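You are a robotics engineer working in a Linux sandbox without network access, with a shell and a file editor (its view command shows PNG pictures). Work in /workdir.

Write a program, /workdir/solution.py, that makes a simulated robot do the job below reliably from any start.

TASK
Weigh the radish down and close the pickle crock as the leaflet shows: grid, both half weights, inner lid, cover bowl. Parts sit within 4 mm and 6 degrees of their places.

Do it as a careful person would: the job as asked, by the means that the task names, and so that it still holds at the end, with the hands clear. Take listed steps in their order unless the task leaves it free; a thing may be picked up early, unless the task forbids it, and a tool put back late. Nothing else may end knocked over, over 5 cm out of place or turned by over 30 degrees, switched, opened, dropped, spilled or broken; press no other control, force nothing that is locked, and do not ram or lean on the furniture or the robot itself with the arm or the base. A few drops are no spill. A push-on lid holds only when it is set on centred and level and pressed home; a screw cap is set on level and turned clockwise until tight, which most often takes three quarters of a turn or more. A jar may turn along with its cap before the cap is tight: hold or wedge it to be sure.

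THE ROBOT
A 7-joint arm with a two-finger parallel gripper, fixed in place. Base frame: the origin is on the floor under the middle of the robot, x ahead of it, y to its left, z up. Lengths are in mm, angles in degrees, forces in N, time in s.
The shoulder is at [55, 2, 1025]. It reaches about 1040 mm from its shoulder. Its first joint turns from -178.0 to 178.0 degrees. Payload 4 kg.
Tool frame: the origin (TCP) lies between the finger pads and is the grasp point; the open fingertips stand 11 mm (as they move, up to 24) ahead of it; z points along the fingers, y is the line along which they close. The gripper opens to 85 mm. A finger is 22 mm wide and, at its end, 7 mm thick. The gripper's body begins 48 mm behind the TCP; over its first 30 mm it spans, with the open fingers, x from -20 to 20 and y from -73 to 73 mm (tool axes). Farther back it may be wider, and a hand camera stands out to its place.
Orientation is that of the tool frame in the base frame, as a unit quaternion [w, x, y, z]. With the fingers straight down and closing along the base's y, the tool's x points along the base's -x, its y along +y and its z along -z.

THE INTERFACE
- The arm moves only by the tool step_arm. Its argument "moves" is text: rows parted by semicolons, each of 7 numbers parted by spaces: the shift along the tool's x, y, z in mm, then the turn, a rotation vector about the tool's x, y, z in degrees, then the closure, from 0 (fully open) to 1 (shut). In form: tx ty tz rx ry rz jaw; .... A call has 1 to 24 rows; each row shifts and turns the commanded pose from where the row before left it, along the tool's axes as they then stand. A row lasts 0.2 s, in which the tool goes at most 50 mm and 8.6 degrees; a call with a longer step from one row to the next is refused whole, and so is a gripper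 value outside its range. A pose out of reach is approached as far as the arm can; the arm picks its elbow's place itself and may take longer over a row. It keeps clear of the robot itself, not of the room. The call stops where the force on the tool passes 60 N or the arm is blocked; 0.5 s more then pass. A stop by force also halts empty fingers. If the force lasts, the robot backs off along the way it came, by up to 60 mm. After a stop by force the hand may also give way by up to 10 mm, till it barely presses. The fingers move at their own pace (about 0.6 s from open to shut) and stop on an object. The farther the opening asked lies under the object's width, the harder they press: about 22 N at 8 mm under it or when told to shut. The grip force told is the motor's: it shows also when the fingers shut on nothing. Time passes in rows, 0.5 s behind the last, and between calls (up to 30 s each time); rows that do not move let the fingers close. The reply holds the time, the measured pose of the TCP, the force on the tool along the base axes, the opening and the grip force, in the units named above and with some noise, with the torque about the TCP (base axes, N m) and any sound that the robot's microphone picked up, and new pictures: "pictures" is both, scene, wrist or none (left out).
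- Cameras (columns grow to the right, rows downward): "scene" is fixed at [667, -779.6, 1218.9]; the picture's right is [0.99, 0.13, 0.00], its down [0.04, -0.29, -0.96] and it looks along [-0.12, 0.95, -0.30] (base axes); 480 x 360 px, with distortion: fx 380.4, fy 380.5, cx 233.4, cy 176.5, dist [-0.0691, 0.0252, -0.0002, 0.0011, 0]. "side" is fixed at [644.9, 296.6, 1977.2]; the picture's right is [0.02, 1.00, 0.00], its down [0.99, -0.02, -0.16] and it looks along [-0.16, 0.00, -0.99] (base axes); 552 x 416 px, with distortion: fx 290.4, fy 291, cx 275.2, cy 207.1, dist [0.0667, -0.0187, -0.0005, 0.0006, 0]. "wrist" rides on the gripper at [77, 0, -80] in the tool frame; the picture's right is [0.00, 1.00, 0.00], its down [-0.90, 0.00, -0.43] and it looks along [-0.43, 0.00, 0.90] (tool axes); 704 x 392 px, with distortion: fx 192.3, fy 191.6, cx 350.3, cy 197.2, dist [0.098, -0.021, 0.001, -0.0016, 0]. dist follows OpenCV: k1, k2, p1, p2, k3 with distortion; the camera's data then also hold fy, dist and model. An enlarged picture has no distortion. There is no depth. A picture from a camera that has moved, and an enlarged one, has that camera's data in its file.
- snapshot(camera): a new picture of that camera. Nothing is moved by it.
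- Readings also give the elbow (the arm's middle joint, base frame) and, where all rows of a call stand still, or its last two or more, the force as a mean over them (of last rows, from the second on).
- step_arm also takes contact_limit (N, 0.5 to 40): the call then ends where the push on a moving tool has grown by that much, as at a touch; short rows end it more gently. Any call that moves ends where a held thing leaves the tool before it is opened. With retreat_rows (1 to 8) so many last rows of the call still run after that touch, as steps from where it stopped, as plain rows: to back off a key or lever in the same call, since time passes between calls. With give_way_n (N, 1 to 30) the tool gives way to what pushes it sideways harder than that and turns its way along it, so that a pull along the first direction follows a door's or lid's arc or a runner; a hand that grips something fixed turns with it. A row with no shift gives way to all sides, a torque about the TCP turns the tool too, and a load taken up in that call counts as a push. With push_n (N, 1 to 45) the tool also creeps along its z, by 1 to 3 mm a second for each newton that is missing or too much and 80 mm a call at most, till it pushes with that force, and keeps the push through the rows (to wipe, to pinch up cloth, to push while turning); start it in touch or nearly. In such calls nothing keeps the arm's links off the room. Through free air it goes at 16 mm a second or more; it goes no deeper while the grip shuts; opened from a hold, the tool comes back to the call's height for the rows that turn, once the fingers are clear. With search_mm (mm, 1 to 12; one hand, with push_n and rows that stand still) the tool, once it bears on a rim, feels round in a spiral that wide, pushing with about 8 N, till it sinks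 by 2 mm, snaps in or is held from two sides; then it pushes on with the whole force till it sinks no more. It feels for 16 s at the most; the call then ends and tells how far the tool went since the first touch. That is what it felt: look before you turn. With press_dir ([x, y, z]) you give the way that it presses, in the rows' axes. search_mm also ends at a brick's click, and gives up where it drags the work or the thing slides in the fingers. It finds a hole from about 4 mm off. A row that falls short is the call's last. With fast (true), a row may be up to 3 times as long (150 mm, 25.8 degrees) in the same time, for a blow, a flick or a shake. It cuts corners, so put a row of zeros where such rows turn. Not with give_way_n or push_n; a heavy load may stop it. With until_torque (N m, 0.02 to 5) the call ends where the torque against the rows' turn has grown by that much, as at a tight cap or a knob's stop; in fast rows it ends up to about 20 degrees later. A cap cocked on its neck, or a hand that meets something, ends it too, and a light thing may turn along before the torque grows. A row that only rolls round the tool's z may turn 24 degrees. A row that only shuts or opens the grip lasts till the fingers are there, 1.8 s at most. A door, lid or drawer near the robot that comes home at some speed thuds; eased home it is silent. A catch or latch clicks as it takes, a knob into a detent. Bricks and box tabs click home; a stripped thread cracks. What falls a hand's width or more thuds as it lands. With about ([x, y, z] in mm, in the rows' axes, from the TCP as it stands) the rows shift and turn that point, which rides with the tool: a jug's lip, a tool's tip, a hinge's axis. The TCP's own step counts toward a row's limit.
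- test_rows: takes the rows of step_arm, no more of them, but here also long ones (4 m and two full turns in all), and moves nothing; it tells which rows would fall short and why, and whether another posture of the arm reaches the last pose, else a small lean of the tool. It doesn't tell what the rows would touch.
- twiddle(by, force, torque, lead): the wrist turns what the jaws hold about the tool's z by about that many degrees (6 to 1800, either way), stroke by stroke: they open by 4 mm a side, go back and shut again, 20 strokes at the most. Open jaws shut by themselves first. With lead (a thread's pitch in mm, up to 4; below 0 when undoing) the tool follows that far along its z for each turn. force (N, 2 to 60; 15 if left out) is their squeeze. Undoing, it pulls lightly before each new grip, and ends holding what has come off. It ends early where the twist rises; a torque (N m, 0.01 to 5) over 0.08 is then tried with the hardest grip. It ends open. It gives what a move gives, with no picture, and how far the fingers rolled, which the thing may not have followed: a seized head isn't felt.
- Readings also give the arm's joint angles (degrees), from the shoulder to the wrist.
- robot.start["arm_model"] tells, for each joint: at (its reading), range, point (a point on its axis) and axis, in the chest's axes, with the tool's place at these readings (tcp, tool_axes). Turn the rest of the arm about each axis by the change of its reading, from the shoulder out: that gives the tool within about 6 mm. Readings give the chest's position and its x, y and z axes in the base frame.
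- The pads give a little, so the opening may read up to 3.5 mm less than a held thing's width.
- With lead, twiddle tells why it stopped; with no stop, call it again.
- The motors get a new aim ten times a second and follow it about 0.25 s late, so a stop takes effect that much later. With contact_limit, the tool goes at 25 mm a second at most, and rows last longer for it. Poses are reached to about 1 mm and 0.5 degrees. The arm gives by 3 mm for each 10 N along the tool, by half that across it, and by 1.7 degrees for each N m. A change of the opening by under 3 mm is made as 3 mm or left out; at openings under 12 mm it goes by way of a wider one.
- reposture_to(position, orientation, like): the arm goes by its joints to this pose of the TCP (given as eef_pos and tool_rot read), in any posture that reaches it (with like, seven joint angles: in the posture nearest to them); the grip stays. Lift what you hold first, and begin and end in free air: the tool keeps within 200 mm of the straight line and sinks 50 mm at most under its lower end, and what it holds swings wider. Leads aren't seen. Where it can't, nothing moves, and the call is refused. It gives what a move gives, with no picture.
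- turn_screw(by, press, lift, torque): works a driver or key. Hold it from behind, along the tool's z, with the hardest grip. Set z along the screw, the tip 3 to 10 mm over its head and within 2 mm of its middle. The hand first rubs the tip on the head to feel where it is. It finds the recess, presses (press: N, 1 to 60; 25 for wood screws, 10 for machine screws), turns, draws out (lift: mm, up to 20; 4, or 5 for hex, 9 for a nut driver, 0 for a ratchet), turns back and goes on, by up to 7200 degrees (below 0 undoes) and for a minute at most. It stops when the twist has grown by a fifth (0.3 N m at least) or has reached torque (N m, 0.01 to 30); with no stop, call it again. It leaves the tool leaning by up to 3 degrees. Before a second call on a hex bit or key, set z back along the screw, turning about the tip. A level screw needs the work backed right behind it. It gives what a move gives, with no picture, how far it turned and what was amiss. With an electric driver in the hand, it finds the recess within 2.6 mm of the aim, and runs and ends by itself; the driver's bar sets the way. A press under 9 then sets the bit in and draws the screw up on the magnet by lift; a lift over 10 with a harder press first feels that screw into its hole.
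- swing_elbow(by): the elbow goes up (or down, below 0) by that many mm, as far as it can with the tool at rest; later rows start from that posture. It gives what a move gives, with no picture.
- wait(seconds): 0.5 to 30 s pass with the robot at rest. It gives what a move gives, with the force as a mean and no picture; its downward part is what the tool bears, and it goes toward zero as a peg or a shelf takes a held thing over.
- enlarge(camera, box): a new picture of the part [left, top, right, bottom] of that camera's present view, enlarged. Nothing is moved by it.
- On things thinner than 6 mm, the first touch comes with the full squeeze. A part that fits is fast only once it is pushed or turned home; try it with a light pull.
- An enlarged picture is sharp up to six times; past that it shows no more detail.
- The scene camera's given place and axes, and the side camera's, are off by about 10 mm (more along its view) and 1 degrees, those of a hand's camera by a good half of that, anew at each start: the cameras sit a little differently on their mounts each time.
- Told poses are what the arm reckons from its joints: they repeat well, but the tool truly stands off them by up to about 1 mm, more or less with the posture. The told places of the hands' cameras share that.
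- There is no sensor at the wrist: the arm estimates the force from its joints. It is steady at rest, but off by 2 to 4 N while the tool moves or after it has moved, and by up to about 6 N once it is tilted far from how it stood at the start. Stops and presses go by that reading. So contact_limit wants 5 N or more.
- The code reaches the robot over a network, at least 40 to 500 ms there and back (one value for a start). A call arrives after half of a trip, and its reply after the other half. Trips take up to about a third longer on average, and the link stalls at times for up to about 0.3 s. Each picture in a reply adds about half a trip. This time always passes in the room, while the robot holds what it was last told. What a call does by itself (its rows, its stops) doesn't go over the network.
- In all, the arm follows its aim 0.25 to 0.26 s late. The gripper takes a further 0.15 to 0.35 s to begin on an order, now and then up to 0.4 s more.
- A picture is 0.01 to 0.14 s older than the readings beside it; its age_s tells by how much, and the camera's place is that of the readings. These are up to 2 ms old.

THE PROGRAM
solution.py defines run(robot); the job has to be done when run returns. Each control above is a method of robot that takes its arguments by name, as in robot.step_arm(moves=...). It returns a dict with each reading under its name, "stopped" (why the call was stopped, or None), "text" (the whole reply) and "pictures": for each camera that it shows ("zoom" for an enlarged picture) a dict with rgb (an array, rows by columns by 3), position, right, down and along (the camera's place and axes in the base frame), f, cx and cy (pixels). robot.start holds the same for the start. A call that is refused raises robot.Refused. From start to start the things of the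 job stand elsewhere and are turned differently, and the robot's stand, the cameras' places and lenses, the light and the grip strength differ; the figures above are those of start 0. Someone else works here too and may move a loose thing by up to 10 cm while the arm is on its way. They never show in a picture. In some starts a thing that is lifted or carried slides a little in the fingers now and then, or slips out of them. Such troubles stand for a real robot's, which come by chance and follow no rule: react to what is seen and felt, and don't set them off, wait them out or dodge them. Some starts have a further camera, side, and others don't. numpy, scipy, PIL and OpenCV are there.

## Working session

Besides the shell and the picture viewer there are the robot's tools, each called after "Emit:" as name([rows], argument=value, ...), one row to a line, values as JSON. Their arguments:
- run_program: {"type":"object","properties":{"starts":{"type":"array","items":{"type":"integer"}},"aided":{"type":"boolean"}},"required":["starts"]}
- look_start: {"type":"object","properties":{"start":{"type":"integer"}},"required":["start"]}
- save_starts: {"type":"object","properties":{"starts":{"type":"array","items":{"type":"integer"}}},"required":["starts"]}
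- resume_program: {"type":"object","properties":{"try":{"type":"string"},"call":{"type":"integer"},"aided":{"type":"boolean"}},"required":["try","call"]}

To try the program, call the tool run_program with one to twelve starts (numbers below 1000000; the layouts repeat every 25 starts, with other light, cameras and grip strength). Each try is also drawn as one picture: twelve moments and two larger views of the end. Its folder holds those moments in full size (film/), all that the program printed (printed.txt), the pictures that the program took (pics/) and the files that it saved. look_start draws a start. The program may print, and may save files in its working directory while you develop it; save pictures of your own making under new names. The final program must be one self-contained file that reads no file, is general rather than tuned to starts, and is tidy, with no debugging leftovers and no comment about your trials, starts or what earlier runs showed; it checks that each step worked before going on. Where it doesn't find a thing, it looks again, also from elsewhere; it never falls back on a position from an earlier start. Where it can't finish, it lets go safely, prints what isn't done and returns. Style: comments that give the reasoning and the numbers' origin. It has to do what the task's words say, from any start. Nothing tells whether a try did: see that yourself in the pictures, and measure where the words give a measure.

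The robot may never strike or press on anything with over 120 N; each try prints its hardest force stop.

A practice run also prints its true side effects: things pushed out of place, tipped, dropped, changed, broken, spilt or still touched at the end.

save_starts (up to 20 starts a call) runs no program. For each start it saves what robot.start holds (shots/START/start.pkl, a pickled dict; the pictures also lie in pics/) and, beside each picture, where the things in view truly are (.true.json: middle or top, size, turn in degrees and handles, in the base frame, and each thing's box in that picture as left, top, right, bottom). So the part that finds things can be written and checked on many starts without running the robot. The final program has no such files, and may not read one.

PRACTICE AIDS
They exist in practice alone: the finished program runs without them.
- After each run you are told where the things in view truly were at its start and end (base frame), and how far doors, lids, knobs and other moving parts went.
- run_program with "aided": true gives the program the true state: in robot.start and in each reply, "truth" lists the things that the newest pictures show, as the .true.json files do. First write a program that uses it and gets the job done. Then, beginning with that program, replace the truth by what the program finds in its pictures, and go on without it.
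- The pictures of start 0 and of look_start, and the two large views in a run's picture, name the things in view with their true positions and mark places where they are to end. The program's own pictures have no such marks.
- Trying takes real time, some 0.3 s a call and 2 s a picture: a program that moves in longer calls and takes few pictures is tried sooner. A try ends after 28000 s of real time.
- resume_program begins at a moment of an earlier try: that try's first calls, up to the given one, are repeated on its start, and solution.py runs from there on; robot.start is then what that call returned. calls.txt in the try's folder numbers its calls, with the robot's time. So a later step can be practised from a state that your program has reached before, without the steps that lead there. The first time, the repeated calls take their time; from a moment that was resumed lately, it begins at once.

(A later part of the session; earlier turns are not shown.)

```bash
cd /workdir && cat src/f_job.py; cat dev/hook.py
```

```text
# ---------------------------------------------------------------------------
# Looking
# ---------------------------------------------------------------------------

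LOOK_HEIGHT = 300.0     # of the TCP over the table: the tips clear the leaflet, the tallest thing on it
FOUND = 0.5             # a fit counts if it finds this share of a thing's edges; chance gives 0.3


class Eyes:
    """Moves the wrist camera about and measures things in its pictures."""

    def __init__(self, robot, arm):
        self.robot, self.arm = robot, arm
        self.told_mounts = []
        self.mount = None                       # the camera's true pose on the tool
        self.lens = self.view(robot.start["pictures"]["wrist"])
        self.surveyed = []                      # wide views to search for things
        self.visited = []                       # (shape, place) that these views show but are used up
        self.table = None                       # its height

    def view(self, picture):
        # The camera's told pose is finer than the tool's reading, so the tool's is taken from it.
        axes = Rotation.from_matrix(np.array([picture["right"], picture["down"], picture["along"]]).T)
        told = pose(picture["position"], axes.as_rotvec(degrees=True))
        mount = inv(self.arm.tool) @ told
        self.told_mounts.append([mount[:3, 3], turn_of(mount)])
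        mount = pose(*np.median(self.told_mounts, axis=0))
        if self.mount is None:
            self.mount = mount
        return View(picture, told @ inv(mount), self.mount, self.arm.opening)

    def wide(self):
        return self.view(self.robot.snapshot(camera="wrist")["pictures"]["wrist"])

    def enlarged(self, points):
        """An enlarged picture that holds these points."""
        pixels = self.lens.pixels(apply(inv(self.arm.tool @ self.mount), points))
        low = np.clip(pixels.min(0), 0, self.lens.size - 40)
        high = np.clip(pixels.max(0), low + 40, self.lens.size)
        reply = self.robot.enlarge(camera="wrist", box=[int(v) for v in (*low, *high)])
        return self.view(reply["pictures"]["zoom"])

    def close_up(self, *things):
        """An enlarged picture of these (shape, place), with 12 mm to spare all round."""
        spare = lattice(*[(-12, 12)] * 2, [0])[:, None]
        return self.enlarged(np.vstack([(apply(place, shape.edges[:, :3]) + spare).reshape(-1, 3)
                                        for shape, place in things]))

    def calibrate(self):
        """Find the camera's true place on the hand from where the open fingers appear.

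        It is told to about 6 mm across its view, twice that along it, and 0.6 degrees.
        """
        for ranges in ((16, 16, 36, 0, 0, 0), (1.5, 1.5, 2, 1.2, 1.2, 1.2)):
            view = self.enlarged(apply(self.arm.tool, lattice((-20, 25), (-62, 62), (-32, 20))))
            seen, share = view.fit(view.fingers, view.tool, ranges, pivot=view.eye)
            if share < 0.4:
                return False
            self.mount = inv(seen) @ view.eye
        return share > 0.6

    def survey(self, stations):
        """Take wide views, looking straight down, from these (azimuth, distance) round the shoulder."""
        arm, self.surveyed, self.visited = self.arm, [], []
        calibrated = self.table is not None
        if abs(stations[-1][0] - arm.azimuth(arm.tool[:3, 3])) < abs(stations[0][0] - arm.azimuth(arm.tool[:3, 3])):
            stations = stations[::-1]
        for azimuth, distance in stations:
            # 105 mm over the shoulder is about as high as the hand starts, well over all on the table.
            goal = fingers_down(arm.shoulder + distance * heading(azimuth) + 105 * UP, azimuth, 25)
            if self.surveyed or arm.reposture(goal):
                arm.travel(goal)
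            calibrated = calibrated or self.calibrate()
            self.surveyed.append(self.wide())
        if not calibrated:
            raise Trouble("the fingers do not show as they should in the wrist camera")

    def look_down_on(self, shape, place):
        """Bring the camera over a thing, leaning the hand as little as its reach allows."""
        target = place[:3, 3] + shape.level * UP
        for pitch in sorted(range(-20, 46, 5), key=abs):
            tool = fingers_down(target, self.arm.azimuth(target), pitch)
            tool = shifted(tool, -48 * tool[:3, 0])             # between the camera's axis and the tool's
            tool = shifted(tool, (place[2, 3] + LOOK_HEIGHT - tool[2, 3]) * tool[:3, 2] / tool[2, 2])
            if self.arm.reaches(tool):
                self.arm.travel(tool)
                return self.wide()
        raise Trouble(f"the {shape.name} is out of reach")

    def inspect(self, shape, near, others):
        """The exact place of a thing on the table at or about a place, or None."""
        for _ in range(4):
            view = self.look_down_on(shape, near)
            # It may have been moved by 100 mm since it was seen.
            seen = [p for score, p in spot(view, shape, near[2, 3]) if score > 0.25 and gap(p, near) < 130]
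            if not seen:
                return None
            place = seen[0]
            if gap(place, near) < 45:
                ranges = (12, 12, 20 * (shape is CROCK), 0, 0, 15 * bool(shape.period))
                place, share = self.close_up((shape, place)).fit(shape, place, ranges, others)
                # The crock's size in the picture gives the table's height; repeat till that stands.
                if abs(place[2, 3] - near[2, 3]) < 2:
                    return place if share > FOUND else None
            near = place
        return None

    def sightings(self, shape, tables):
        """The places in the survey that are worth a closer look, best first."""
        seen = [s for view in self.surveyed for table in tables for s in spot(view, shape, table)]
        for score, place in sorted(seen, key=lambda s: -s[0]):
            new = all(s is not shape or gap(p, place) > 50 for s, p in self.visited)
            if score > 0.3 and new and norm((place[:3, 3] - self.arm.shoulder)[:2]) < self.arm.reach:
                self.visited.append((shape, place))
                yield place

    def find(self, shape, others=(), hints=()):
        """Find a thing on the table: about the hinted places, in the views at hand, then in ever more new ones."""
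        for near in hints:
            place = self.inspect(shape, at_height(near, self.table), others)
            if place is not None:
                return place
        for stations in (None, [(-40, 440), (10, 440), (60, 440)],
                         [(-75, 480), (-45, 620), (-15, 330), (15, 620), (45, 330), (75, 620), (105, 480)]):
            if stations:
                self.survey(stations)
            elif hints:
                continue
            # Till the crock has given the table's height, its apparent size has to.
            tables = [self.table] if self.table else self.arm.shoulder[2] - np.arange(180, 400, 15)
            for near in itertools.islice(self.sightings(shape, tables), 3):
                place = self.inspect(shape, near, others)
                if place is not None:
                    self.table = self.table or place[2, 3]
                    return place
        raise Trouble(f"the {shape.name} is nowhere to be seen")


# ---------------------------------------------------------------------------
# The job
# ---------------------------------------------------------------------------

CARRY = NECK_Z + 35     # a carried part's underside over the table; it may slide down a little
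HOVER = NECK_Z + 14     # the same while it is lined up with the crock
PITCHES = range(-27, 28, 3)


def grip_on(shape, yaw, pitch, shift):
    """The tool's pose in a part's frame. A pitch turns the pads about a point 8 mm up the handle."""
    middle = np.array(shape.handle) + [shift, 0, 8]
    # The tips' corners are rounded, but one of them dips with the pitch; keep it as high.
    dip = 7 * np.sin(np.radians(abs(pitch))) - 8 * (1 - np.cos(np.radians(pitch)))
    return fingers_down(middle + dip * UP, yaw, pitch) @ pose((0, 0, 8 - fingertip(shape.width)))


class Job:
    def __init__(self, robot):
        self.arm = Arm(robot)
        self.eyes = Eyes(robot, self.arm)
        self.crock = None       # its place, with x along the table
        self.placed = []        # (shape, its place in the crock's frame)
        self.taken = None       # (shape, the hand's way out from where it was) while a part is held

    def prepare(self):
        crock = self.eyes.find(CROCK)
        self.crock = upright(crock[:3, 3], table_bearing(self.eyes.surveyed, self.eyes.table))

    def stack(self):
        """The crock and what is in it, as (shape, place)."""
        return [(CROCK, self.crock), *((shape, self.crock @ place) for shape, place in self.placed)]

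    # ----- Planning

    def seats(self, shape):
        """Where the next part may go, in the crock's frame."""
        if shape is not WEIGHT:
            # The leaflet shows the grid's bar along the table; the round parts may have any turn.
            return [upright(shape.seat * UP, yaw) for yaw in range(0, 360, shape.period or 30)]
        grid, seats = self.placed[0][1], []
        for yaw in (yaw_of(grid), yaw_of(grid) + 180):
            outward = heading(yaw + 90)
            # Half way between touching the bar, wherever the grid lies, and touching the neck.
            shift = (grid[:3, 3] @ outward + BAR_HALF - WEIGHT_FLAT + NECK_BORE - WEIGHT_RADIUS) / 2
            if all(place[:3, 1] @ outward < 0 for _, place in self.placed[1:]):
                seats.append(upright(shift * outward + shape.seat * UP, yaw))
        return seats

    def seat_near(self, shape, place):
        """The seat that is turned most like this place, in the base frame."""
        return min((self.crock @ seat for seat in self.seats(shape)),
                   key=lambda seat: abs(wrap(yaw_of(seat) - yaw_of(place))))

    def room(self, tool, points):
        """How far the hand stays from the crock, taken as a plain ring so that all above is free too."""
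        p = apply(inv(self.crock) @ tool, points)
        return np.max([NECK_BORE - radius_of(p), radius_of(p) - RIM_RADIUS, p[:, 2] - NECK_Z], axis=0).min()

    def way_out(self, shape, place, tool):
        """The hand's poses from a grip up to carrying height."""
        # A part that lies nearly under the crock's rim is lifted a little away from it.
        apart = gap(place, self.crock)
        aside = max(0, RIM_RADIUS + shape.radius + 12 - apart) * (apart > RIM_RADIUS)
        aside = aside * heading(bearing(place[:3, 3] - self.crock[:3, 3]))
        rise = self.eyes.table + CARRY - place[2, 3]
        lifted, top = (shifted(tool, z * UP + aside) for z in (min(rise, 100), rise))
        # The arm reaches less far up there: once over the other parts, it may draw in.
        inward = -heading(self.arm.azimuth(top[:3, 3]))
        tops = (shifted(top, d * inward) for d in (0, 15, 30, 45, -15, -30))
        return [tool, lifted, next((t for t in tops if self.arm.reaches(t)), top)]

    def plan(self, shape, place):
        """The best grip that serves both to take the part and to seat it, and that seat."""
        arm, options = self.arm, []
        taking, leaving = (hand_points(w) for w in (self.take_opening(shape, place), shape.width + 8))
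        for yaw, pitch, shift in lattice(shape.grip_yaws, PITCHES, shape.grip_shifts):
            grip = grip_on(shape, yaw, pitch, shift)
            room = self.room(place @ grip, taking)
            if room < 1.5 or not arm.reaches(place @ grip):
                continue
            # In degrees of pitch: a tight fit costs most, then a wound-up wrist.
            cost = abs(pitch) + abs(shift) / 2 + max(0, 15 - room) + (arm.roll(place @ grip) / 70) ** 2
            if shape is WEIGHT:                 # from over its flat side the camera sees the bar too
                cost += 2 * heading(yaw)[1] + 0.1 * abs(wrap(yaw - 90, 180))
            for seat in (self.crock @ seat for seat in self.seats(shape)):
                options.append((cost + (arm.roll(seat @ grip) / 70) ** 2, grip, seat))
        for _, grip, seat in sorted(options, key=lambda option: option[0]):
            way = self.way_out(shape, place, place @ grip)
            over = at_height(seat, self.eyes.table + CARRY) @ grip
            if (self.room(seat @ grip, leaving) > 1.5 and all(map(arm.reaches, [*way, over, seat @ grip]))
                    and all(map(arm.reaches, arm.path(way[-1], over)))):
                return grip, seat
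        raise Trouble("the arm finds no way to grip it there")

    def take_opening(self, shape, place):
        """10 mm to spare on each side of the handle, or 4 inside the crock."""
        return shape.width + (20 if gap(place, self.crock) > RIM_RADIUS else 8)

    # ----- Handling

    def check_held(self, shape):
        # The pads give, so the opening may read 3.5 mm under the handle's width.
        if not -4 < self.arm.opening - shape.width < 3:
            raise Trouble(f"the fingers read {self.arm.opening:.0f} mm, so they do not hold its handle")

    def take(self, shape, place):
        """Grip the part and lift it. Returns its pose in the tool frame, and its seat."""
        arm = self.arm
        grip, seat = self.plan(shape, place)
        _, lifted, top = self.way_out(shape, place, place @ grip)
        arm.asked_opening = self.take_opening(shape, place)
        arm.travel(top)
        # Down by touch, in case something has been moved; a last look with the tips 25 mm over the handle.
        if arm.move(lifted, shifted(place @ grip, 45 * UP), step=20, contact_limit=12):
            raise Trouble("the hand met something on its way down")
        ranges = (5, 5, 0, 0, 0, 5 * bool(shape.period))
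        place, share = self.eyes.close_up((shape, place)).fit(shape, place, ranges, self.stack())
        if share < FOUND:
            raise Trouble("it is no longer where it was")
        way = self.way_out(shape, place, place @ grip)
        arm.move(shifted(way[0], 30 * UP))
        arm.move(way[0], step=5, contact_limit=8)
        if arm.tool[2, 3] > way[0][2, 3] + 6:
            raise Trouble("the fingers did not get down beside its handle")
        self.taken = shape, way
        arm.set_opening(0)
        self.check_held(shape)
        held = inv(arm.tool) @ place
        stopped = arm.move(shifted(arm.aim, 10 * UP), *way[1:], step=25)
        self.check_held(shape)
        if stopped and arm.tool[2, 3] < way[2][2, 3] - 10:
            raise Trouble(f"stopped while lifting it ({stopped})")
        return held, seat

    def line_up(self, shape, held, seat):
        """Hold the part right over its seat, measuring it and the crock in the same picture."""
        arm = self.arm
        for _ in range(5):
            view = self.eyes.close_up((shape, arm.tool @ held), (CROCK, self.crock))
            # Between the pads it can slide down and turn about its handle, but it stays level.
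            place, ranges = view.tool @ held, (2.5, 2.5, 16, 0, 0, 15 * bool(shape.period))
            place, share = view.fit(shape, place, ranges, pivot=place @ pose(shape.handle))
            if share < FOUND:
                raise Trouble("it does not show between the fingers as it should")
            held = inv(view.tool) @ place
            self.measure_crock(view, [(shape, place)])
            seat = self.seat_near(shape, seat)
            hover = at_height(seat, self.eyes.table + HOVER)
            lined_up = gap(place, hover) < 2 and norm(turn_of(inv(hover) @ place)) < 2 and place[2, 3] < hover[2, 3] + 6
            arm.travel(hover @ inv(held))
            self.check_held(shape)
            if lined_up:
                return held, seat
        raise Trouble("it would not line up with the crock")

    def insert(self, shape, held, seat):
        """Carry the part over, lower it by touch, and let go once it bears at its seat's height."""
        arm = self.arm
        for _ in range(4):
            arm.travel(at_height(seat, self.eyes.table + CARRY) @ inv(held))
            self.check_held(shape)
            held, seat = self.line_up(shape, held, seat)
            seated = seat @ inv(held)
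            # The last stretch goes at 15 mm/s, as a stop takes 0.25 s to take effect.
            touched = (arm.move(shifted(seated, 8 * UP), step=10, contact_limit=8)
                       or arm.move(shifted(seated, -8 * UP), step=3, contact_limit=6))
            self.check_held(shape)
            if touched and arm.tool[2, 3] < seated[2, 3] + 3.5:
                self.taken = None
                arm.set_opening(shape.width + 8)
                return
            print(f"The {shape.name} stopped {arm.tool[2, 3] - seated[2, 3]:.0f} mm over its seat.")
            arm.travel(at_height(arm.aim @ held, self.eyes.table + CARRY) @ inv(held))
        raise Trouble("it would not go down into its seat")

    def rise(self):
        """Go straight up, drawing in as far as the arm needs, till the hand clears the crock."""
        arm = self.arm
        if arm.aim[2, 3] < self.eyes.table + LOOK_HEIGHT - 5:
            top = at_height(arm.aim, self.eyes.table + LOOK_HEIGHT)
            tops = (shifted(top, -d * heading(arm.azimuth(top[:3, 3]))) for d in range(0, 90, 10))
            first = at_height(arm.aim, min(arm.aim[2, 3] + 90, top[2, 3]))
            arm.move(first, next((t for t in tops if arm.reaches(t)), top), step=25)

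    def clear_hand(self):
        """Put back what the fingers still hold, open them and take the hand up."""
        arm = self.arm
        if self.taken:
            (shape, way), self.taken = self.taken, None
            arm.set_opening(0)                  # if the part has just slipped out, they are still closing
            if arm.opening > 3 and norm(arm.tool[:3, 3] - way[0][:3, 3]) > 5:
                arm.move(at_height(arm.aim, max(arm.aim[2, 3], way[2][2, 3] + 10)), shifted(way[2], 10 * UP))
                arm.move(way[1], shifted(way[0], -5 * UP), step=10, contact_limit=8)
            arm.set_opening(min(85, max(arm.opening, shape.width) + 8))
        if self.eyes.table:
            self.rise()

    # ----- Checking

    def measure_crock(self, view, others=()):
        crock, share = view.fit(CROCK, self.crock, (6, 6, 0, 0, 0, 0), [*self.stack()[1:], *others])
        if share < FOUND:
            raise Trouble("the crock is no longer where it was")
        self.crock = crock

    def look_in_crock(self, shape):
        """Where the part lies in the crock, or None if it is not there."""
        eyes = self.eyes
        wide, view = eyes.look_down_on(CROCK, self.crock), eyes.close_up((CROCK, self.crock))
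        found = []
        for seat in self.seats(shape)[:2 if shape is WEIGHT else 1]:
            seat = self.crock @ seat
            # The grid's slats are unmistakable; the other parts' edges are much like those under them.
            if shape is GRID or likeness(wide, shape, seat) > (0.68 if shape is LID else 0.35):
                found.append(view.fit(shape, seat, (7, 7, 0, 0, 0, 8 * bool(shape.period)), self.stack()))
        place, share = max(found, key=lambda f: f[1], default=(None, 0))
        inside = [(shape, place)] if share > FOUND else []
        try:
            self.measure_crock(view, inside)
        except Trouble:
            self.crock = upright(eyes.find(CROCK)[:3, 3], yaw_of(self.crock))
            return self.look_in_crock(shape)
        if shape is WEIGHT:                     # it may have nudged the grid
            grid, share = view.fit(GRID, self.stack()[1][1], (3, 3, 0, 0, 0, 3), [*self.stack()[::2], *inside])
            if share > FOUND:
                self.placed[0] = GRID, inv(self.crock) @ grid
        return inside[0][1] if inside else None

    def is_seated(self, shape, place):
        """Within the task's 4 mm and 6 degrees, less what the camera may be off."""
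        seat = self.seat_near(shape, place)
        turned = abs(wrap(yaw_of(place) - yaw_of(seat))) * bool(shape.period)
        return gap(place, seat) < 3 and turned < 4.5

    def put(self, shape):
        """Get one part into its place, from wherever it is after each try."""
        place, hints = None, []
        for _ in range(7):
            try:
                if place is None:
                    place = self.eyes.find(shape, self.stack(), hints)
                self.insert(shape, *self.take(shape, place))
                lowered = True
            except Trouble as trouble:
                lowered = False
                print(f"Trouble with the {shape.name}: {trouble}.")
            # If it is not in the crock, it is most likely under the hand or about where it lay.
            hints = [] if place is None else [self.arm.tool, place]
            self.clear_hand()
            place = self.look_in_crock(shape)
            # Only touch tells that it is fully down, so a part that fell into its seat is set in again.
            if lowered and place is not None and self.is_seated(shape, place):
                self.placed.append((shape, inv(self.crock) @ place))
                return
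        raise Trouble(f"the {shape.name} could not be seated")


def run(robot):
    job, parts = Job(robot), [GRID, WEIGHT, WEIGHT, LID, BOWL]
    try:
        job.prepare()
        for shape in parts:
            job.put(shape)
        print("The radish is weighed down and the crock is closed.")
    except Trouble as trouble:
        job.clear_hand()
        missing = ", ".join(shape.name for shape in parts[len(job.placed):])
        print(f"Not done, as {trouble}. Not in place: {missing}.")


# ===== development logging (not part of the final program)
import pickle as _pk, time as _tm
_LOG=[]; _TR=[None]; _T0=_tm.process_time()
def _say(*a):
    open('dev.txt','a').write(' '.join(str(x) for x in a)+'\n')
np.set_printoptions(suppress=True,linewidth=200,legacy='1.25')
def _p(m): return f"{m[:3,3].round(1)} yaw {yaw_of(m):.1f} tilt {tilt_of(m):.1f}"
_fit=View.fit
def _fit2(self,shape,place,ranges,others=(),pivot=None):
    t=_tm.process_time(); P,s=_fit(self,shape,place,ranges,others,pivot); n=len(_LOG)
    pv=place if pivot is None else pivot; d=inv(pv)@P@inv(place)@pv
    e=self.shown_edges(shape,P,others); tr=''
    if self.truth_ and shape.name!='fingers':
        c=apply(P,[[0,27.5*(shape is WEIGHT),{GRID:14,WEIGHT:16,LID:15,BOWL:44,CROCK:84}[shape]]])[0]
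        T=[t for t in (self.truth_['things'] if isinstance(self.truth_,dict) else self.truth_) if shape.name in t['name']]
        if T:
            T=min(T,key=lambda t:norm(c-t['centre'])); tr=f"ERR {(c-T['centre']).round(1)} dyaw {wrap(yaw_of(P)-T['yaw'],shape.period or 1e-9):.1f} ttilt {T.get('tilt')}"
    _say(f'  fit{n}',shape.name,_p(P),'share %.2f'%s,len(e),'moved',d[:3,3].round(1),turn_of(d).round(1),'%.1fs'%(_tm.process_time()-t),tr)
    im=(255*(self.rgb[...,::-1]/255.)**.7).astype(np.uint8).copy()
    if len(e):
        for q in self.outline(e,P)[0]: cv2.circle(im,tuple(int(v) for v in np.round(q*16)),10,(0,255,0),-1,cv2.LINE_AA,4)
    cv2.putText(im,f'{n} {shape.name} {s:.2f}',(4,16),0,.55,(0,255,255),1); cv2.imwrite(f'fit{n:03d}.jpg',im)
    _LOG.append(dict(rgb=self.rgb.astype(np.uint8),focal=self.focal,centre=self.centre,lens=self.lens,tool=self.tool,eye=self.eye,opening=self.opening_,shape=shape.name,place=place,ranges=ranges,others=[(a.name,b) for a,b in others],pivot=pivot,result=P,share=s,truth=self.truth_))
    return P,s
View.fit=_fit2
_vi=View.__init__
def _vi2(self,picture,tool,mount,opening): _vi(self,picture,tool,mount,opening); self.opening_=opening; self.truth_=_TR[0]
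View.__init__=_vi2
_send=Arm.send
def _send2(self,poses,**o):
    s=_send(self,poses,**o); r=self.reading
    _say('   t',r['t'],len(poses),'to',poses[-1][:3,3].round(1),'got',r['eef_pos'],'F',r['ft_force'],'w',r['grip_width'],'J',np.round(r['joint angles']).astype(int),o.get('contact_limit',''),s or '')
    return s
Arm.send=_send2
def _wrap(owner,name,show):
    f=getattr(owner,name) if owner else globals()[name]
    def g(*a,**k):
        r=f(*a,**k); _say(name,show(a,r)); return r
    setattr(owner,name,g) if owner else globals().__setitem__(name,g)
_wrap(None,'likeness',lambda a,r:'%s %.2f'%(a[1].name,r))
_wrap(None,'table_bearing',lambda a,r:r)
_wrap(Arm,'reposture',lambda a,r:r)
_wrap(Eyes,'inspect',lambda a,r:(a[1].name,a[2][:3,3].round(),None if r is None else _p(r)))
_wrap(Job,'plan',lambda a,r:(a[1].name,'grip yaw %.0f pitch %.0f'%(Arm.split(r[0])[0],Arm.split(r[0])[1][1]),'seat',_p(r[1])))
_wrap(Job,'is_seated',lambda a,r:(a[1].name,_p(inv(a[0].crock)@a[2]),r))
_print=print
def print(*a): _say('PRINT',*a); _print(*a)
_run=run
class _R:
    def __init__(s,r): s.r=r; s.start=r.start; s.Refused=r.Refused
    def __getattr__(s,n):
        def f(**k):
            x=getattr(s.r,n)(**k)
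            if x.get('pictures'): _TR[0]=x.get('truth')
            if x.get('sound') or 'thud' in x.get('text',''): _say('   SOUND',x.get('sound'),[l for l in x['text'].split('\n') if 'thud' in l])
            return x
        return f
def run(robot):
    try: _run(_R(robot))
    finally: _pk.dump(_LOG,open('fits.pkl','wb')); _say('cpu',_tm.process_time()-_T0)
_lk=likeness
def likeness(view,shape,place):
    r=_lk(view,shape,place); _LOG.append(dict(kind='wide',rgb=view.rgb.astype(np.uint8),focal=view.focal,centre=view.centre,lens=view.lens,tool=view.tool,eye=view.eye,opening=view.opening_,shape=shape.name,place=place)); return r
```

```bash
cd /workdir && cat dev/load.py dev/e3.py dev/e4.py dev/st.py dev/p1.py; ls runs | tail -40; ls shots | head -30; cat shots/22/pics/*scene.true.json | head -c 2500
```

```text
import sys,pickle,glob,time,collections,os; sys.path.insert(0,'/workdir')
exec(''.join(open(f).read() for f in sorted(glob.glob('/workdir/src/*.py'))))
np.set_printoptions(suppress=True,linewidth=200,legacy='1.25')
SH={s.name:s for s in (CROCK,GRID,WEIGHT,LID,BOWL)}
MID={GRID:14,WEIGHT:16,LID:15,BOWL:44,CROCK:84}
def view_of(r):
    v=View(dict(rgb=r['rgb'],f=r['focal'][0],fy=r['focal'][1],cx=r['centre'][0],cy=r['centre'][1],dist=r['lens']),r['tool'],inv(r['tool'])@r['eye'],r['opening']); return v
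def truth_of(r,P,shape=None):
    shape=shape or SH[r['shape']]
    if not r.get('truth'): return None
    c=apply(P,[[0,27.5*(shape is WEIGHT),MID[shape]]])[0]
    T=[t for t in (r['truth']['things'] if isinstance(r['truth'],dict) else r['truth']) if shape.name in t['name']]
    if not T: return None
    T=min(T,key=lambda t:norm(c-t['centre'])); return c-T['centre'],wrap(yaw_of(P)-T['yaw'],shape.period or 1e-9),T['tilt'],T
def records(pat):
    for d in sorted(glob.glob('/workdir/runs/'+pat)):
        if os.path.exists(d+'/fits.pkl'):
            for n,r in enumerate(pickle.load(open(d+'/fits.pkl','rb'))): r['id']=os.path.basename(d)+f'/{n}'; yield r
def draw(v,things,text=''):
    im=(255*(v.rgb[...,::-1]/255.)**.7).astype(np.uint8).copy()
    for shape,P,others in things:
        e=v.shown_edges(shape,P,others)
        if len(e):
            for q in v.outline(e,P)[0]: cv2.circle(im,tuple(int(x) for x in np.round(q*16)),10,(0,255,0),-1,cv2.LINE_AA,4)
    cv2.putText(im,text,(4,36),0,.55,(0,255,255),1); return im
def sheet(ims,cols,scale,out='/workdir/tmp/m.png'):
    ims=[cv2.resize(i,None,fx=scale,fy=scale,interpolation=cv2.INTER_AREA if scale<1 else cv2.INTER_CUBIC) for i in ims]
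    while len(ims)%cols: ims.append(0*ims[0])
    cv2.imwrite(out,np.vstack([np.hstack(ims[i:i+cols]) for i in range(0,len(ims),cols)]))
exec(open('/workdir/dev/load.py').read())
ims=[]
for spec in sys.argv[3:]:
    d,ns=spec.split(':'); L=pickle.load(open(glob.glob(f'/workdir/runs/{d}*/fits.pkl')[0],'rb'))
    for n in map(int,ns.split(',')):
        r=L[n]; v=view_of(r); sh=SH[r['shape']]; others=[(SH[a],b) for a,b in r['others']]; P=r['result']
        e=v.shown_edges(sh,P,others); at,nm=v.outline(e,P)
        scale = v.focal[0] / np.median(apply(inv(v.eye) @ P, e[:, :3])[:, 2]); w=max(.6*scale,1.5)
        f,good=v.seek_edges(at,nm,w); ok=good&(np.abs(((f-at)*nm).sum(1))<.6*w)
        im=(255*(v.rgb[...,::-1]/255.)**.6).astype(np.uint8); im=cv2.resize(im,None,fx=2,fy=2,interpolation=cv2.INTER_CUBIC)
        for q,o in zip(at,ok): cv2.circle(im,tuple(int(x) for x in np.round((q*2+.5)*16)),16,(0,255,0) if o else (0,0,255),-1,cv2.LINE_AA,4)
        c=int(at[:,0].mean()*2); c=min(max(c,400),im.shape[1]-400); im=im[:,c-400:c+400].copy()
        cv2.putText(im,f'{d[-4:]} {n} {r["share"]:.2f}',(4,20),0,.7,(0,255,255),2); ims.append(im)
sheet(ims,int(sys.argv[1]),float(sys.argv[2]))
# joint refinement of the weight's dimensions
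exec(open('/workdir/dev/load.py').read())
from scipy.sparse import lil_matrix
R=[r for r in records('01[3-9]*') if r['shape']=='half weight' and not r.get('kind') and r['share']>.5 and (r['pivot'] is not None or r['result'][2,3]<745)]
hand=[r for r in R if r['pivot'] is not None][::2]; tab=[r for r in R if r['pivot'] is None][::2]
R=hand+tab; print(len(hand),len(tab))
names='r_top z_top f_top r_bot z_bot f_bot ky kr kz  r_far f_far kr_far'.split()
q=np.array([49.8,13.3,5.4,49.8,.4,5.4,25,9.2,32,49.8,5.4,9.2])
def model(q,eye):
    a=arc(1,0,24); far=(apply(np.eye(4),a[:,:3])[:,:2]*((eye[:2]-[0,25])[None]-9*a[:,:2])).sum(1)<0
    k=a.copy(); k[:,:3]=a[:,:3]*np.where(far,q[11],q[7])[:,None]+[0,q[6],q[8]]
    a=arc(1,0,60,8,172); far=(a[:,:2]*(eye[:2]-50*a[:,:2])).sum(1)<0
    t=a.copy(); t[:,:3]=a[:,:3]*np.where(far,q[9],q[0])[:,None]+[0,0,q[1]]
    f=q[10] if eye[1]>5 else q[2]
    return np.vstack([k,t,line((-48,f,q[1]),(48,f,q[1]),60),arc(q[3],q[4],30,8,172),line((-48,q[5],q[4]),(48,q[5],q[4]),30)])
grp=np.r_[[0]*24,[1]*60,[2]*60,[3]*30,[4]*30]
V=[view_of(r) for r in R]; P0=[]; 
for r in R:
    P=r['result']
    if r['pivot'] is not None:
        # level it about the knob
        h=apply(P,[[0,25,20]])[0]; P=upright(h,yaw_of(P))@pose((0,-25,-20))
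    P0.append(P)
X=np.zeros((len(R),4))
idx=[]
for r,v,P in zip(R,V,P0):
    e=v.shown_edges(WEIGHT,P,[(SH[a],b) for a,b in r['others']]); idx.append(np.array([np.abs(WEIGHT.edges-x).sum(1).argmin() for x in e]))
def pl(i,x): return P0[i]@pose(x[:3],(0,0,x[3]))
for it,reach in enumerate((1.6,1.3,1.0,.8,.8)):
    obs=[]
    for i,v in enumerate(V):
        P=pl(i,X[i]); eye=apply(inv(P),[v.eye[:3,3]])[0]; e=model(q,eye)[idx[i]]; at,n=v.outline(e,P)
        sc=v.focal[0]/np.median(apply(inv(v.eye)@P,e[:,:3])[:,2]); f,g=v.seek_edges(at,n,max(1.5,reach*sc)); obs.append((f[g],n[g],idx[i][g],sc,eye))
    def one(q,i,x):
        f,n,ix,sc,eye=obs[i]; P=pl(i,x); m=((V[i].project(apply(P,model(q,eye)[ix,:3]))-f)*n).sum(1)/sc/.3
        pr=[(P[2,3]-740)/.15,0] if R[i]['pivot'] is None else [x[2]/3,0]
        return np.r_[m,pr]
    for k in range(3):
        H=np.zeros((12,12)); g=np.zeros(12); keep=[]
        for i in range(len(R)):
            r0=one(q,i,X[i]); w=1/(1+r0**2); w[-2:]=1
            Jq=np.array([(one(q+.01*d,i,X[i])-r0)/.01 for d in np.eye(12)]).T; Jx=np.array([(one(q,i,X[i]+.01*d)-r0)/.01 for d in np.eye(4)]).T
            A=inv(Jx.T@(w[:,None]*Jx)+.01*np.eye(4)); B=Jx.T@(w[:,None]*Jq); b=Jx.T@(w*r0)
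            H+=Jq.T@(w[:,None]*Jq)-B.T@A@B; g+=Jq.T@(w*r0)-B.T@A@b; keep.append((A,B,b))
        H[8,8]+=1e5; g[8]+=1e5*(q[8]-31.7)
        dq=-np.linalg.solve(H+np.eye(12),g); q=q+dq
        for i,(A,B,b) in enumerate(keep): X[i]-=A@(b+B@dq)
    print(reach,dict(zip(names,q.round(2))))
    print('  inlier by group',[round(np.mean(np.concatenate([np.abs(one(q,i,X[i])[:-2][grp[obs[i][2]]==k])<1.2 for i in range(len(hand))])),2) for k in range(5)])
ys=np.array([[*apply(inv(V[i].tool)@pl(i,X[i]),[[0,q[6],22]])[0],wrap(yaw_of(pl(i,X[i]))-yaw_of(V[i].tool))] for i in range(len(hand))])
for s in (1,-1): m=np.sign(ys[:,3])==s; print('knob in tool, side',s,m.sum(),np.median(ys[m],0).round(2),ys[m].std(0).round(2))
# statistics from dev.txt files: slides, slips, troubles
import sys,glob,re,os,collections
N=0; C=collections.Counter()
for d in sorted(sum((glob.glob('/workdir/runs/'+p) for p in sys.argv[1:]),[])):
    if not os.path.exists(d+'/dev.txt'): continue
    N+=1; L=open(d+'/dev.txt').read().split('\n'); out=[]; z0=None; part=''
    for i,l in enumerate(L):
        if l.startswith('plan'): part=l.split("'")[1].split()[-1]; C['take']+=1; z0=None; nf=0
        m=re.search(r'got \[([-\d.]+), ([-\d.]+), ([-\d.]+)\].* w ([\d.]+)',l)
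        if m:
            x,y,z,w=map(float,m.groups())
            if z0 is None and re.search(r' 2 to ',l) and ' 8 ' in L[i-1][-120:]+' ': z0=(x,y,z)
            if 'left the tool' in l and z0: out.append(f'SLIP {part} dz{z-z0[2]:.0f} dxy{((x-z0[0])**2+(y-z0[1])**2)**.5:.0f} w{w:.0f}'); C['slip']+=1
        m=re.search(r'fit\d+ (grid|half weight|inner lid|cover bowl) \[ *([-\d.]+) +([-\d.]+) +([-\d.]+) *\].*share ([\d.]+) \d+ moved \[ *([-\d.]+) +([-\d.]+) +([-\d.]+) *\] \[ *([-\d.]+) +([-\d.]+) +([-\d.]+) *\]',l)
        if m and float(m.group(4))>910:
            dz,dy=float(m.group(8)),float(m.group(11))
            if abs(dz)>2.5 or abs(dy)>2: out.append(f'slide{nf} {part} {dz:.0f}mm {dy:.0f}d'); C['slide']+=1
            nf+=1
        if l.startswith('PRINT') and 'fingers read' not in l and 'radish' not in l: out.append(l[6:70].replace('Trouble with the','T')); 
    if not any('radish is' in l for l in L): out.append('NOT DONE')
    print(os.path.basename(d),' | '.join(out))
print(N,dict(C))
import sys,pickle,glob,time,collections; sys.path.insert(0,'/workdir')
exec(''.join(open(f).read() for f in sorted(glob.glob('/workdir/src/*.py'))))
SH={'bamboo grid':GRID,'half weight':WEIGHT,'inner lid':LID,'cover bowl':BOWL}
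def tpose(t):
    m=upright([*t['centre'][:2],740],t['yaw'])
    return m@pose((0,-27.5,0)) if t['name']=='half weight' else m
class R: pass
def job(s):
    r=R(); r.start=pickle.load(open(f'shots/{s%25}/start.pkl','rb')); j=Job(r); j.eyes.table=740
    _,truth=pickle.load(open(sorted(glob.glob(f'runs/0[01]*_start{1000+s%25}/log.pkl'))[0],'rb'))
    j.crock=tpose(truth['pickle crock']); return j,truth
def plan(j,sh,P,side=None):
    j.placed=[(GRID,upright(118*UP))]+([(WEIGHT,upright(123*UP,side))] if side is not None else [])
    try:
        g,seat=j.plan(sh,P); y,l=Arm.split(g); return y,l[1],j.room(P@g,hand_points(sh.width+20)),j.arm.roll(P@g),j.arm.roll(seat@g)
    except Trouble: return None
if __name__=='__main__':
  t0=time.time()
  for s in range(25):
    j,truth=job(s); out=f'{s:2d}'
    for t in sorted(truth.values(),key=lambda t:t['name']):
        if t['name'] in SH:
            sh=SH[t['name']]
            for side in ((0,180) if sh is WEIGHT else (None,)):
                r=plan(j,sh,tpose(t),side); out+=' |'+sh.name[0]+(' NONE' if r is None else '%4.0f%3.0f r%2.0f'%(r[0],r[1],min(99,r[2])))
    print(out)
  print(time.time()-t0)
012_start2000
013_start2000
013_start2008
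013_start2014
014_start2001
014_start2002
014_start2003
014_start2004
014_start2005
014_start2014
015_start2002
015_start2004
015_start2006
015_start2007
015_start2009
015_start2010
015_start2011
015_start2012
016_start2004
017_start2002
017_start2006
017_start2007
017_start2009
017_start2010
017_start2011
017_start2012
017_start2013
018_start2009
019_start2015
019_start2016
019_start2017
019_start2018
019_start2019
019_start2020
019_start2021
019_start2022
019_start2023
019_start2024
019_start2025
019_start2026
0
1
10
11
12
13
14
15
16
17
18
19
2
20
21
22
23
24
3
4
5
6
7
8
9
{"time_s": 0.0, "things": [{"name": "bamboo grid", "centre": [124.0, 439.0, 754.0], "size": [101.0, 101.0, 28.0], "yaw": -70.0, "tilt": 0, "foot_top_z": [740.0, 768.0], "box": [132, 200, 162, 216]}, {"name": "half weight", "centre": [211.0, 548.0, 756.0], "size": [100.0, 45.0, 32.0], "yaw": -157.0, "tilt": 0, "foot_top_z": [740.0, 772.0], "box": [164, 193, 191, 205]}, {"name": "half weight", "centre": [23.0, 744.0, 756.0], "size": [100.0, 45.0, 32.0], "yaw": -146.0, "tilt": 0, "foot_top_z": [740.0, 772.0], "box": [128, 180, 152, 189]}, {"name": "inner lid", "centre": [456.0, 239.0, 755.0], "size": [116.0, 116.0, 30.0], "yaw": -43.0, "tilt": 0, "foot_top_z": [740.0, 770.0], "box": [222, 225, 262, 243]}, {"name": "cover bowl", "centre": [584.0, 28.0, 784.0], "size": [134.0, 134.0, 88.0], "yaw": 119.0, "tilt": 0, "foot_top_z": [740.0, 828.0], "box": [261, 231, 319, 282]}, {"name": "pickle crock", "centre": [375.0, 446.0, 824.0], "size": [184.0, 184.0, 168.0], "yaw": -45.0, "tilt": 0, "foot_top_z": [740.0, 908.0], "box": [193, 160, 250, 219]}]}
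```

View /workdir/start0/pics/000_scene.png

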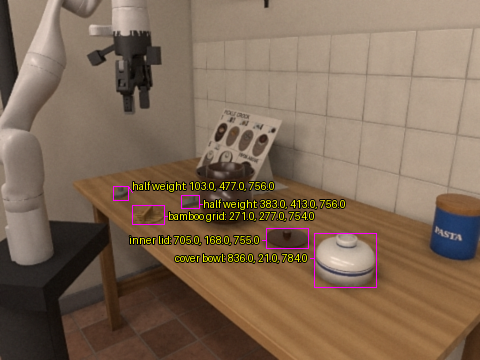

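```bash
cd /workdir && python3 dev/st.py '019*' '018*'; grep -h "crock" runs/019_*/dev.txt | grep fit | awk '{for(i=1;i<=NF;i++) if($i=="share") print $(i+1)}' | sort -n | head -40 | tr '\n' ' '; grep -n "crock.*share 0.[345]" runs/019_*/dev.txt | cut -c1-200
```

```text
018_start2009 slide0 grid -4mm 0d | The grid stopped 4 mm over its seat. | slide2 grid -3mm 0d | slide0 weight 0mm -8d | slide0 bowl -4mm 0d
019_start2015 
019_start2016 
019_start2017 T grid: it is no longer where it was. | T half weight: the crock is no longer where it wa
019_start2018 slide0 grid -4mm -0d | slide0 weight -2mm -5d | slide0 weight 1mm 2d | slide0 bowl -7mm -0d
019_start2019 T half weight: it is no longer where it was.
019_start2020 T half weight: the crock is no longer where it wa | T half weight: it is no longer where it was.
019_start2021 slide0 weight -0mm 3d
019_start2022 T half weight: it is no longer where it was. | slide0 weight 1mm -3d | T half weight: the crock is no longer where it wa | The half weight stopped 22 mm over its seat. | slide3 weight -0mm -2d | T half weight: the crock is no longer where it wa | slide0 weight 1mm -6d | T half weight: the crock is no longer where it wa | T half weight: the arm finds no way to grip it th | T half weight: the arm finds no way to grip it th | T half weight: the arm finds no way to grip it th | T half weight: the arm finds no way to grip it th | Not done, as the half weight could not be seated. Not in place:  | NOT DONE
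019_start2023 slide0 weight 3mm -1d | The half weight stopped 45 mm over its seat. | The half weight stopped 45 mm over its seat. | T half weight: the crock is no longer where it wa | T half weight: the crock is no longer where it wa | T half weight: the crock is no longer where it wa
019_start2024 T cover bowl: it is no longer where it was.
019_start2025 slide0 grid -3mm 0d | slide0 weight -2mm -3d | slide0 lid 4mm -0d
019_start2026 SLIP grid dz100 dxy1 w0 | T grid: it is no longer where it was. | T grid: it is no longer where it was. | slide0 grid -5mm -0d | SLIP bowl dz83 dxy1 w37 | slide0 bowl -5mm -0d
13 {'take': 80, 'slide': 18, 'slip': 2}
0.41 0.42 0.44 0.45 0.46 0.47 0.48 0.50 0.51 0.51 0.51 0.52 0.52 0.52 0.53 0.54 0.54 0.54 0.54 0.56 0.58 0.58 0.59 0.59 0.59 0.59 0.60 0.61 0.61 0.62 0.62 0.63 0.63 0.63 0.63 0.64 0.64 0.64 0.66 0.66 runs/019_start2016/dev.txt:85:  fit28 crock [444.2 446.2 738.6] yaw 135.0 tilt 0.0 share 0.59 192 moved [-0.4 -0.3  0. ] [0. 0. 0.] 0.2s 
runs/019_start2017/dev.txt:66:  fit20 crock [480.9 339.3 739.5] yaw 135.0 tilt 0.0 share 0.50 175 moved [ 0.  -0.2  0. ] [0. 0. 0.] 0.1s 
runs/019_start2017/dev.txt:97:  fit30 crock [480.8 339.1 739.5] yaw 135.0 tilt 0.0 share 0.56 171 moved [-0.1 -0.2  0. ] [0. 0. 0.] 0.2s 
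runs/019_start2019/dev.txt:28:  fit9 crock [479.4 339.4 739.4] yaw 135.0 tilt 0.0 share 0.54 186 moved [-0.1 -0.   0. ] [0. 0. 0.] 0.2s 
runs/019_start2019/dev.txt:69:  fit23 crock [479.9 339.5 739.4] yaw 135.0 tilt 0.0 share 0.54 176 moved [-0.3 -0.1  0. ] [0. 0. 0.] 0.2s 
runs/019_start2020/dev.txt:57:  fit19 crock [515.9 304.4 739.9] yaw 135.0 tilt 0.0 share 0.47 194 moved [0.1 0.  0. ] [0. 0. 0.] 0.2s 
runs/019_start2020/dev.txt:88:  fit29 crock [515.7 304.4 739.9] yaw 135.0 tilt 0.0 share 0.52 190 moved [-0.2  0.1  0. ] [0. 0. 0.] 0.2s 
runs/019_start2021/dev.txt:26:  fit8 crock [ 479.6 -149.3  739.6] yaw 90.0 tilt 0.0 share 0.59 194 moved [-0.3 -0.2  0. ] [0. 0. 0.] 0.1s 
runs/019_start2021/dev.txt:81:  fit27 crock [ 478.7 -148.8  739.6] yaw 90.0 tilt 0.0 share 0.59 181 moved [-0.   0.3  0. ] [0. 0. 0.] 0.2s 
runs/019_start2022/dev.txt:26:  fit8 crock [375.9 446.3 739.9] yaw 135.0 tilt 0.0 share 0.51 196 moved [ 0.1 -0.7  0. ] [0. 0. 0.] 0.2s 
runs/019_start2022/dev.txt:66:  fit22 crock [374.9 445.8 739.9] yaw 135.0 tilt 0.0 share 0.54 170 moved [-0.4 -0.4  0. ] [0. 0. 0.] 0.2s 
runs/019_start2022/dev.txt:96:  fit33 crock [374.4 445.7 739.9] yaw 135.0 tilt 0.0 share 0.41 190 moved [-0.  -0.1  0. ] [0. 0. 0.] 0.2s 
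runs/019_start2022/dev.txt:127:  fit42 crock [374.3 445.6 739.9] yaw 135.0 tilt 0.0 share 0.51 194 moved [-0.1 -0.1  0. ] [0. 0. 0.] 0.2s 
runs/019_start2022/dev.txt:137:  fit46 crock [374.5 445.6 739.9] yaw 135.0 tilt 0.0 share 0.44 193 moved [-0.3 -0.1  0. ] [0. 0. 0.] 0.1s 
runs/019_start2022/dev.txt:168:  fit55 crock [374.3 445.6 739.9] yaw 135.0 tilt 0.0 share 0.42 193 moved [-0. -0.  0.] [0. 0. 0.] 0.2s 
runs/019_start2023/dev.txt:88:  fit29 crock [579.7   0.5 740.1] yaw 90.0 tilt 0.0 share 0.58 183 moved [0.1 0.1 0. ] [0. 0. 0.] 0.2s 
runs/019_start2023/dev.txt:91:  fit31 crock [579.6   0.4 740.1] yaw 90.0 tilt 0.0 share 0.51 187 moved [-0.2  0.1  0. ] [0. 0. 0.] 0.2s 
runs/019_start2023/dev.txt:101:  fit35 crock [579.8   0.5 740.1] yaw 90.0 tilt 0.0 share 0.45 187 moved [ 0.1 -0.3  0. ] [0. 0. 0.] 0.2s 
runs/019_start2023/dev.txt:131:  fit44 crock [579.8   0.2 740.1] yaw 90.0 tilt 0.0 share 0.48 188 moved [ 0.3 -0.4  0. ] [0. 0. 0.] 0.2s 
runs/019_start2023/dev.txt:161:  fit53 crock [579.8   0.2 740.1] yaw 90.0 tilt 0.0 share 0.46 189 moved [-0.1 -0.1  0. ] [0. 0. 0.] 0.2s 
runs/019_start2023/dev.txt:188:  fit60 crock [579.8   0.2 740.1] yaw 90.0 tilt 0.0 share 0.53 186 moved [-0.1  0.   0. ] [0. 0. 0.] 0.1s 
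runs/019_start2023/dev.txt:191:  fit62 crock [579.6   0.3 740.1] yaw 90.0 tilt 0.0 share 0.59 188 moved [0.1 0.2 0. ] [0. 0. 0.] 0.1s 
runs/019_start2023/dev.txt:219:  fit72 crock [579.8   0.1 740.1] yaw 90.0 tilt 0.0 share 0.58 145 moved [ 0.2 -0.3  0. ] [0. 0. 0.] 0.2s 
runs/019_start2024/dev.txt:54:  fit17 crock [515.9 374.4 739.3] yaw 135.0 tilt 0.0 share 0.54 177 moved [-0.3  0.2  0. ] [0. 0. 0.] 0.1s 
runs/019_start2025/dev.txt:54:  fit17 crock [515.7 303.7 739.7] yaw 135.0 tilt 0.0 share 0.52 180 moved [-0.5  0.   0. ] [0. 0. 0.] 0.2s 
runs/019_start2026/dev.txt:97:  fit27 crock [529.8  -0.3 739.8] yaw 90.0 tilt 0.0 share 0.52 180 moved [-0.1  0.2  0. ] [0. 0. 0.] 0.2s 
```

```bash
cd /workdir && python3 dev/e3.py 3 0.75 019_start2022:33,46 019_start2023:35 019_start2020:19 019_start2019:9 019_start2026:27
```

```text
(no output)
```

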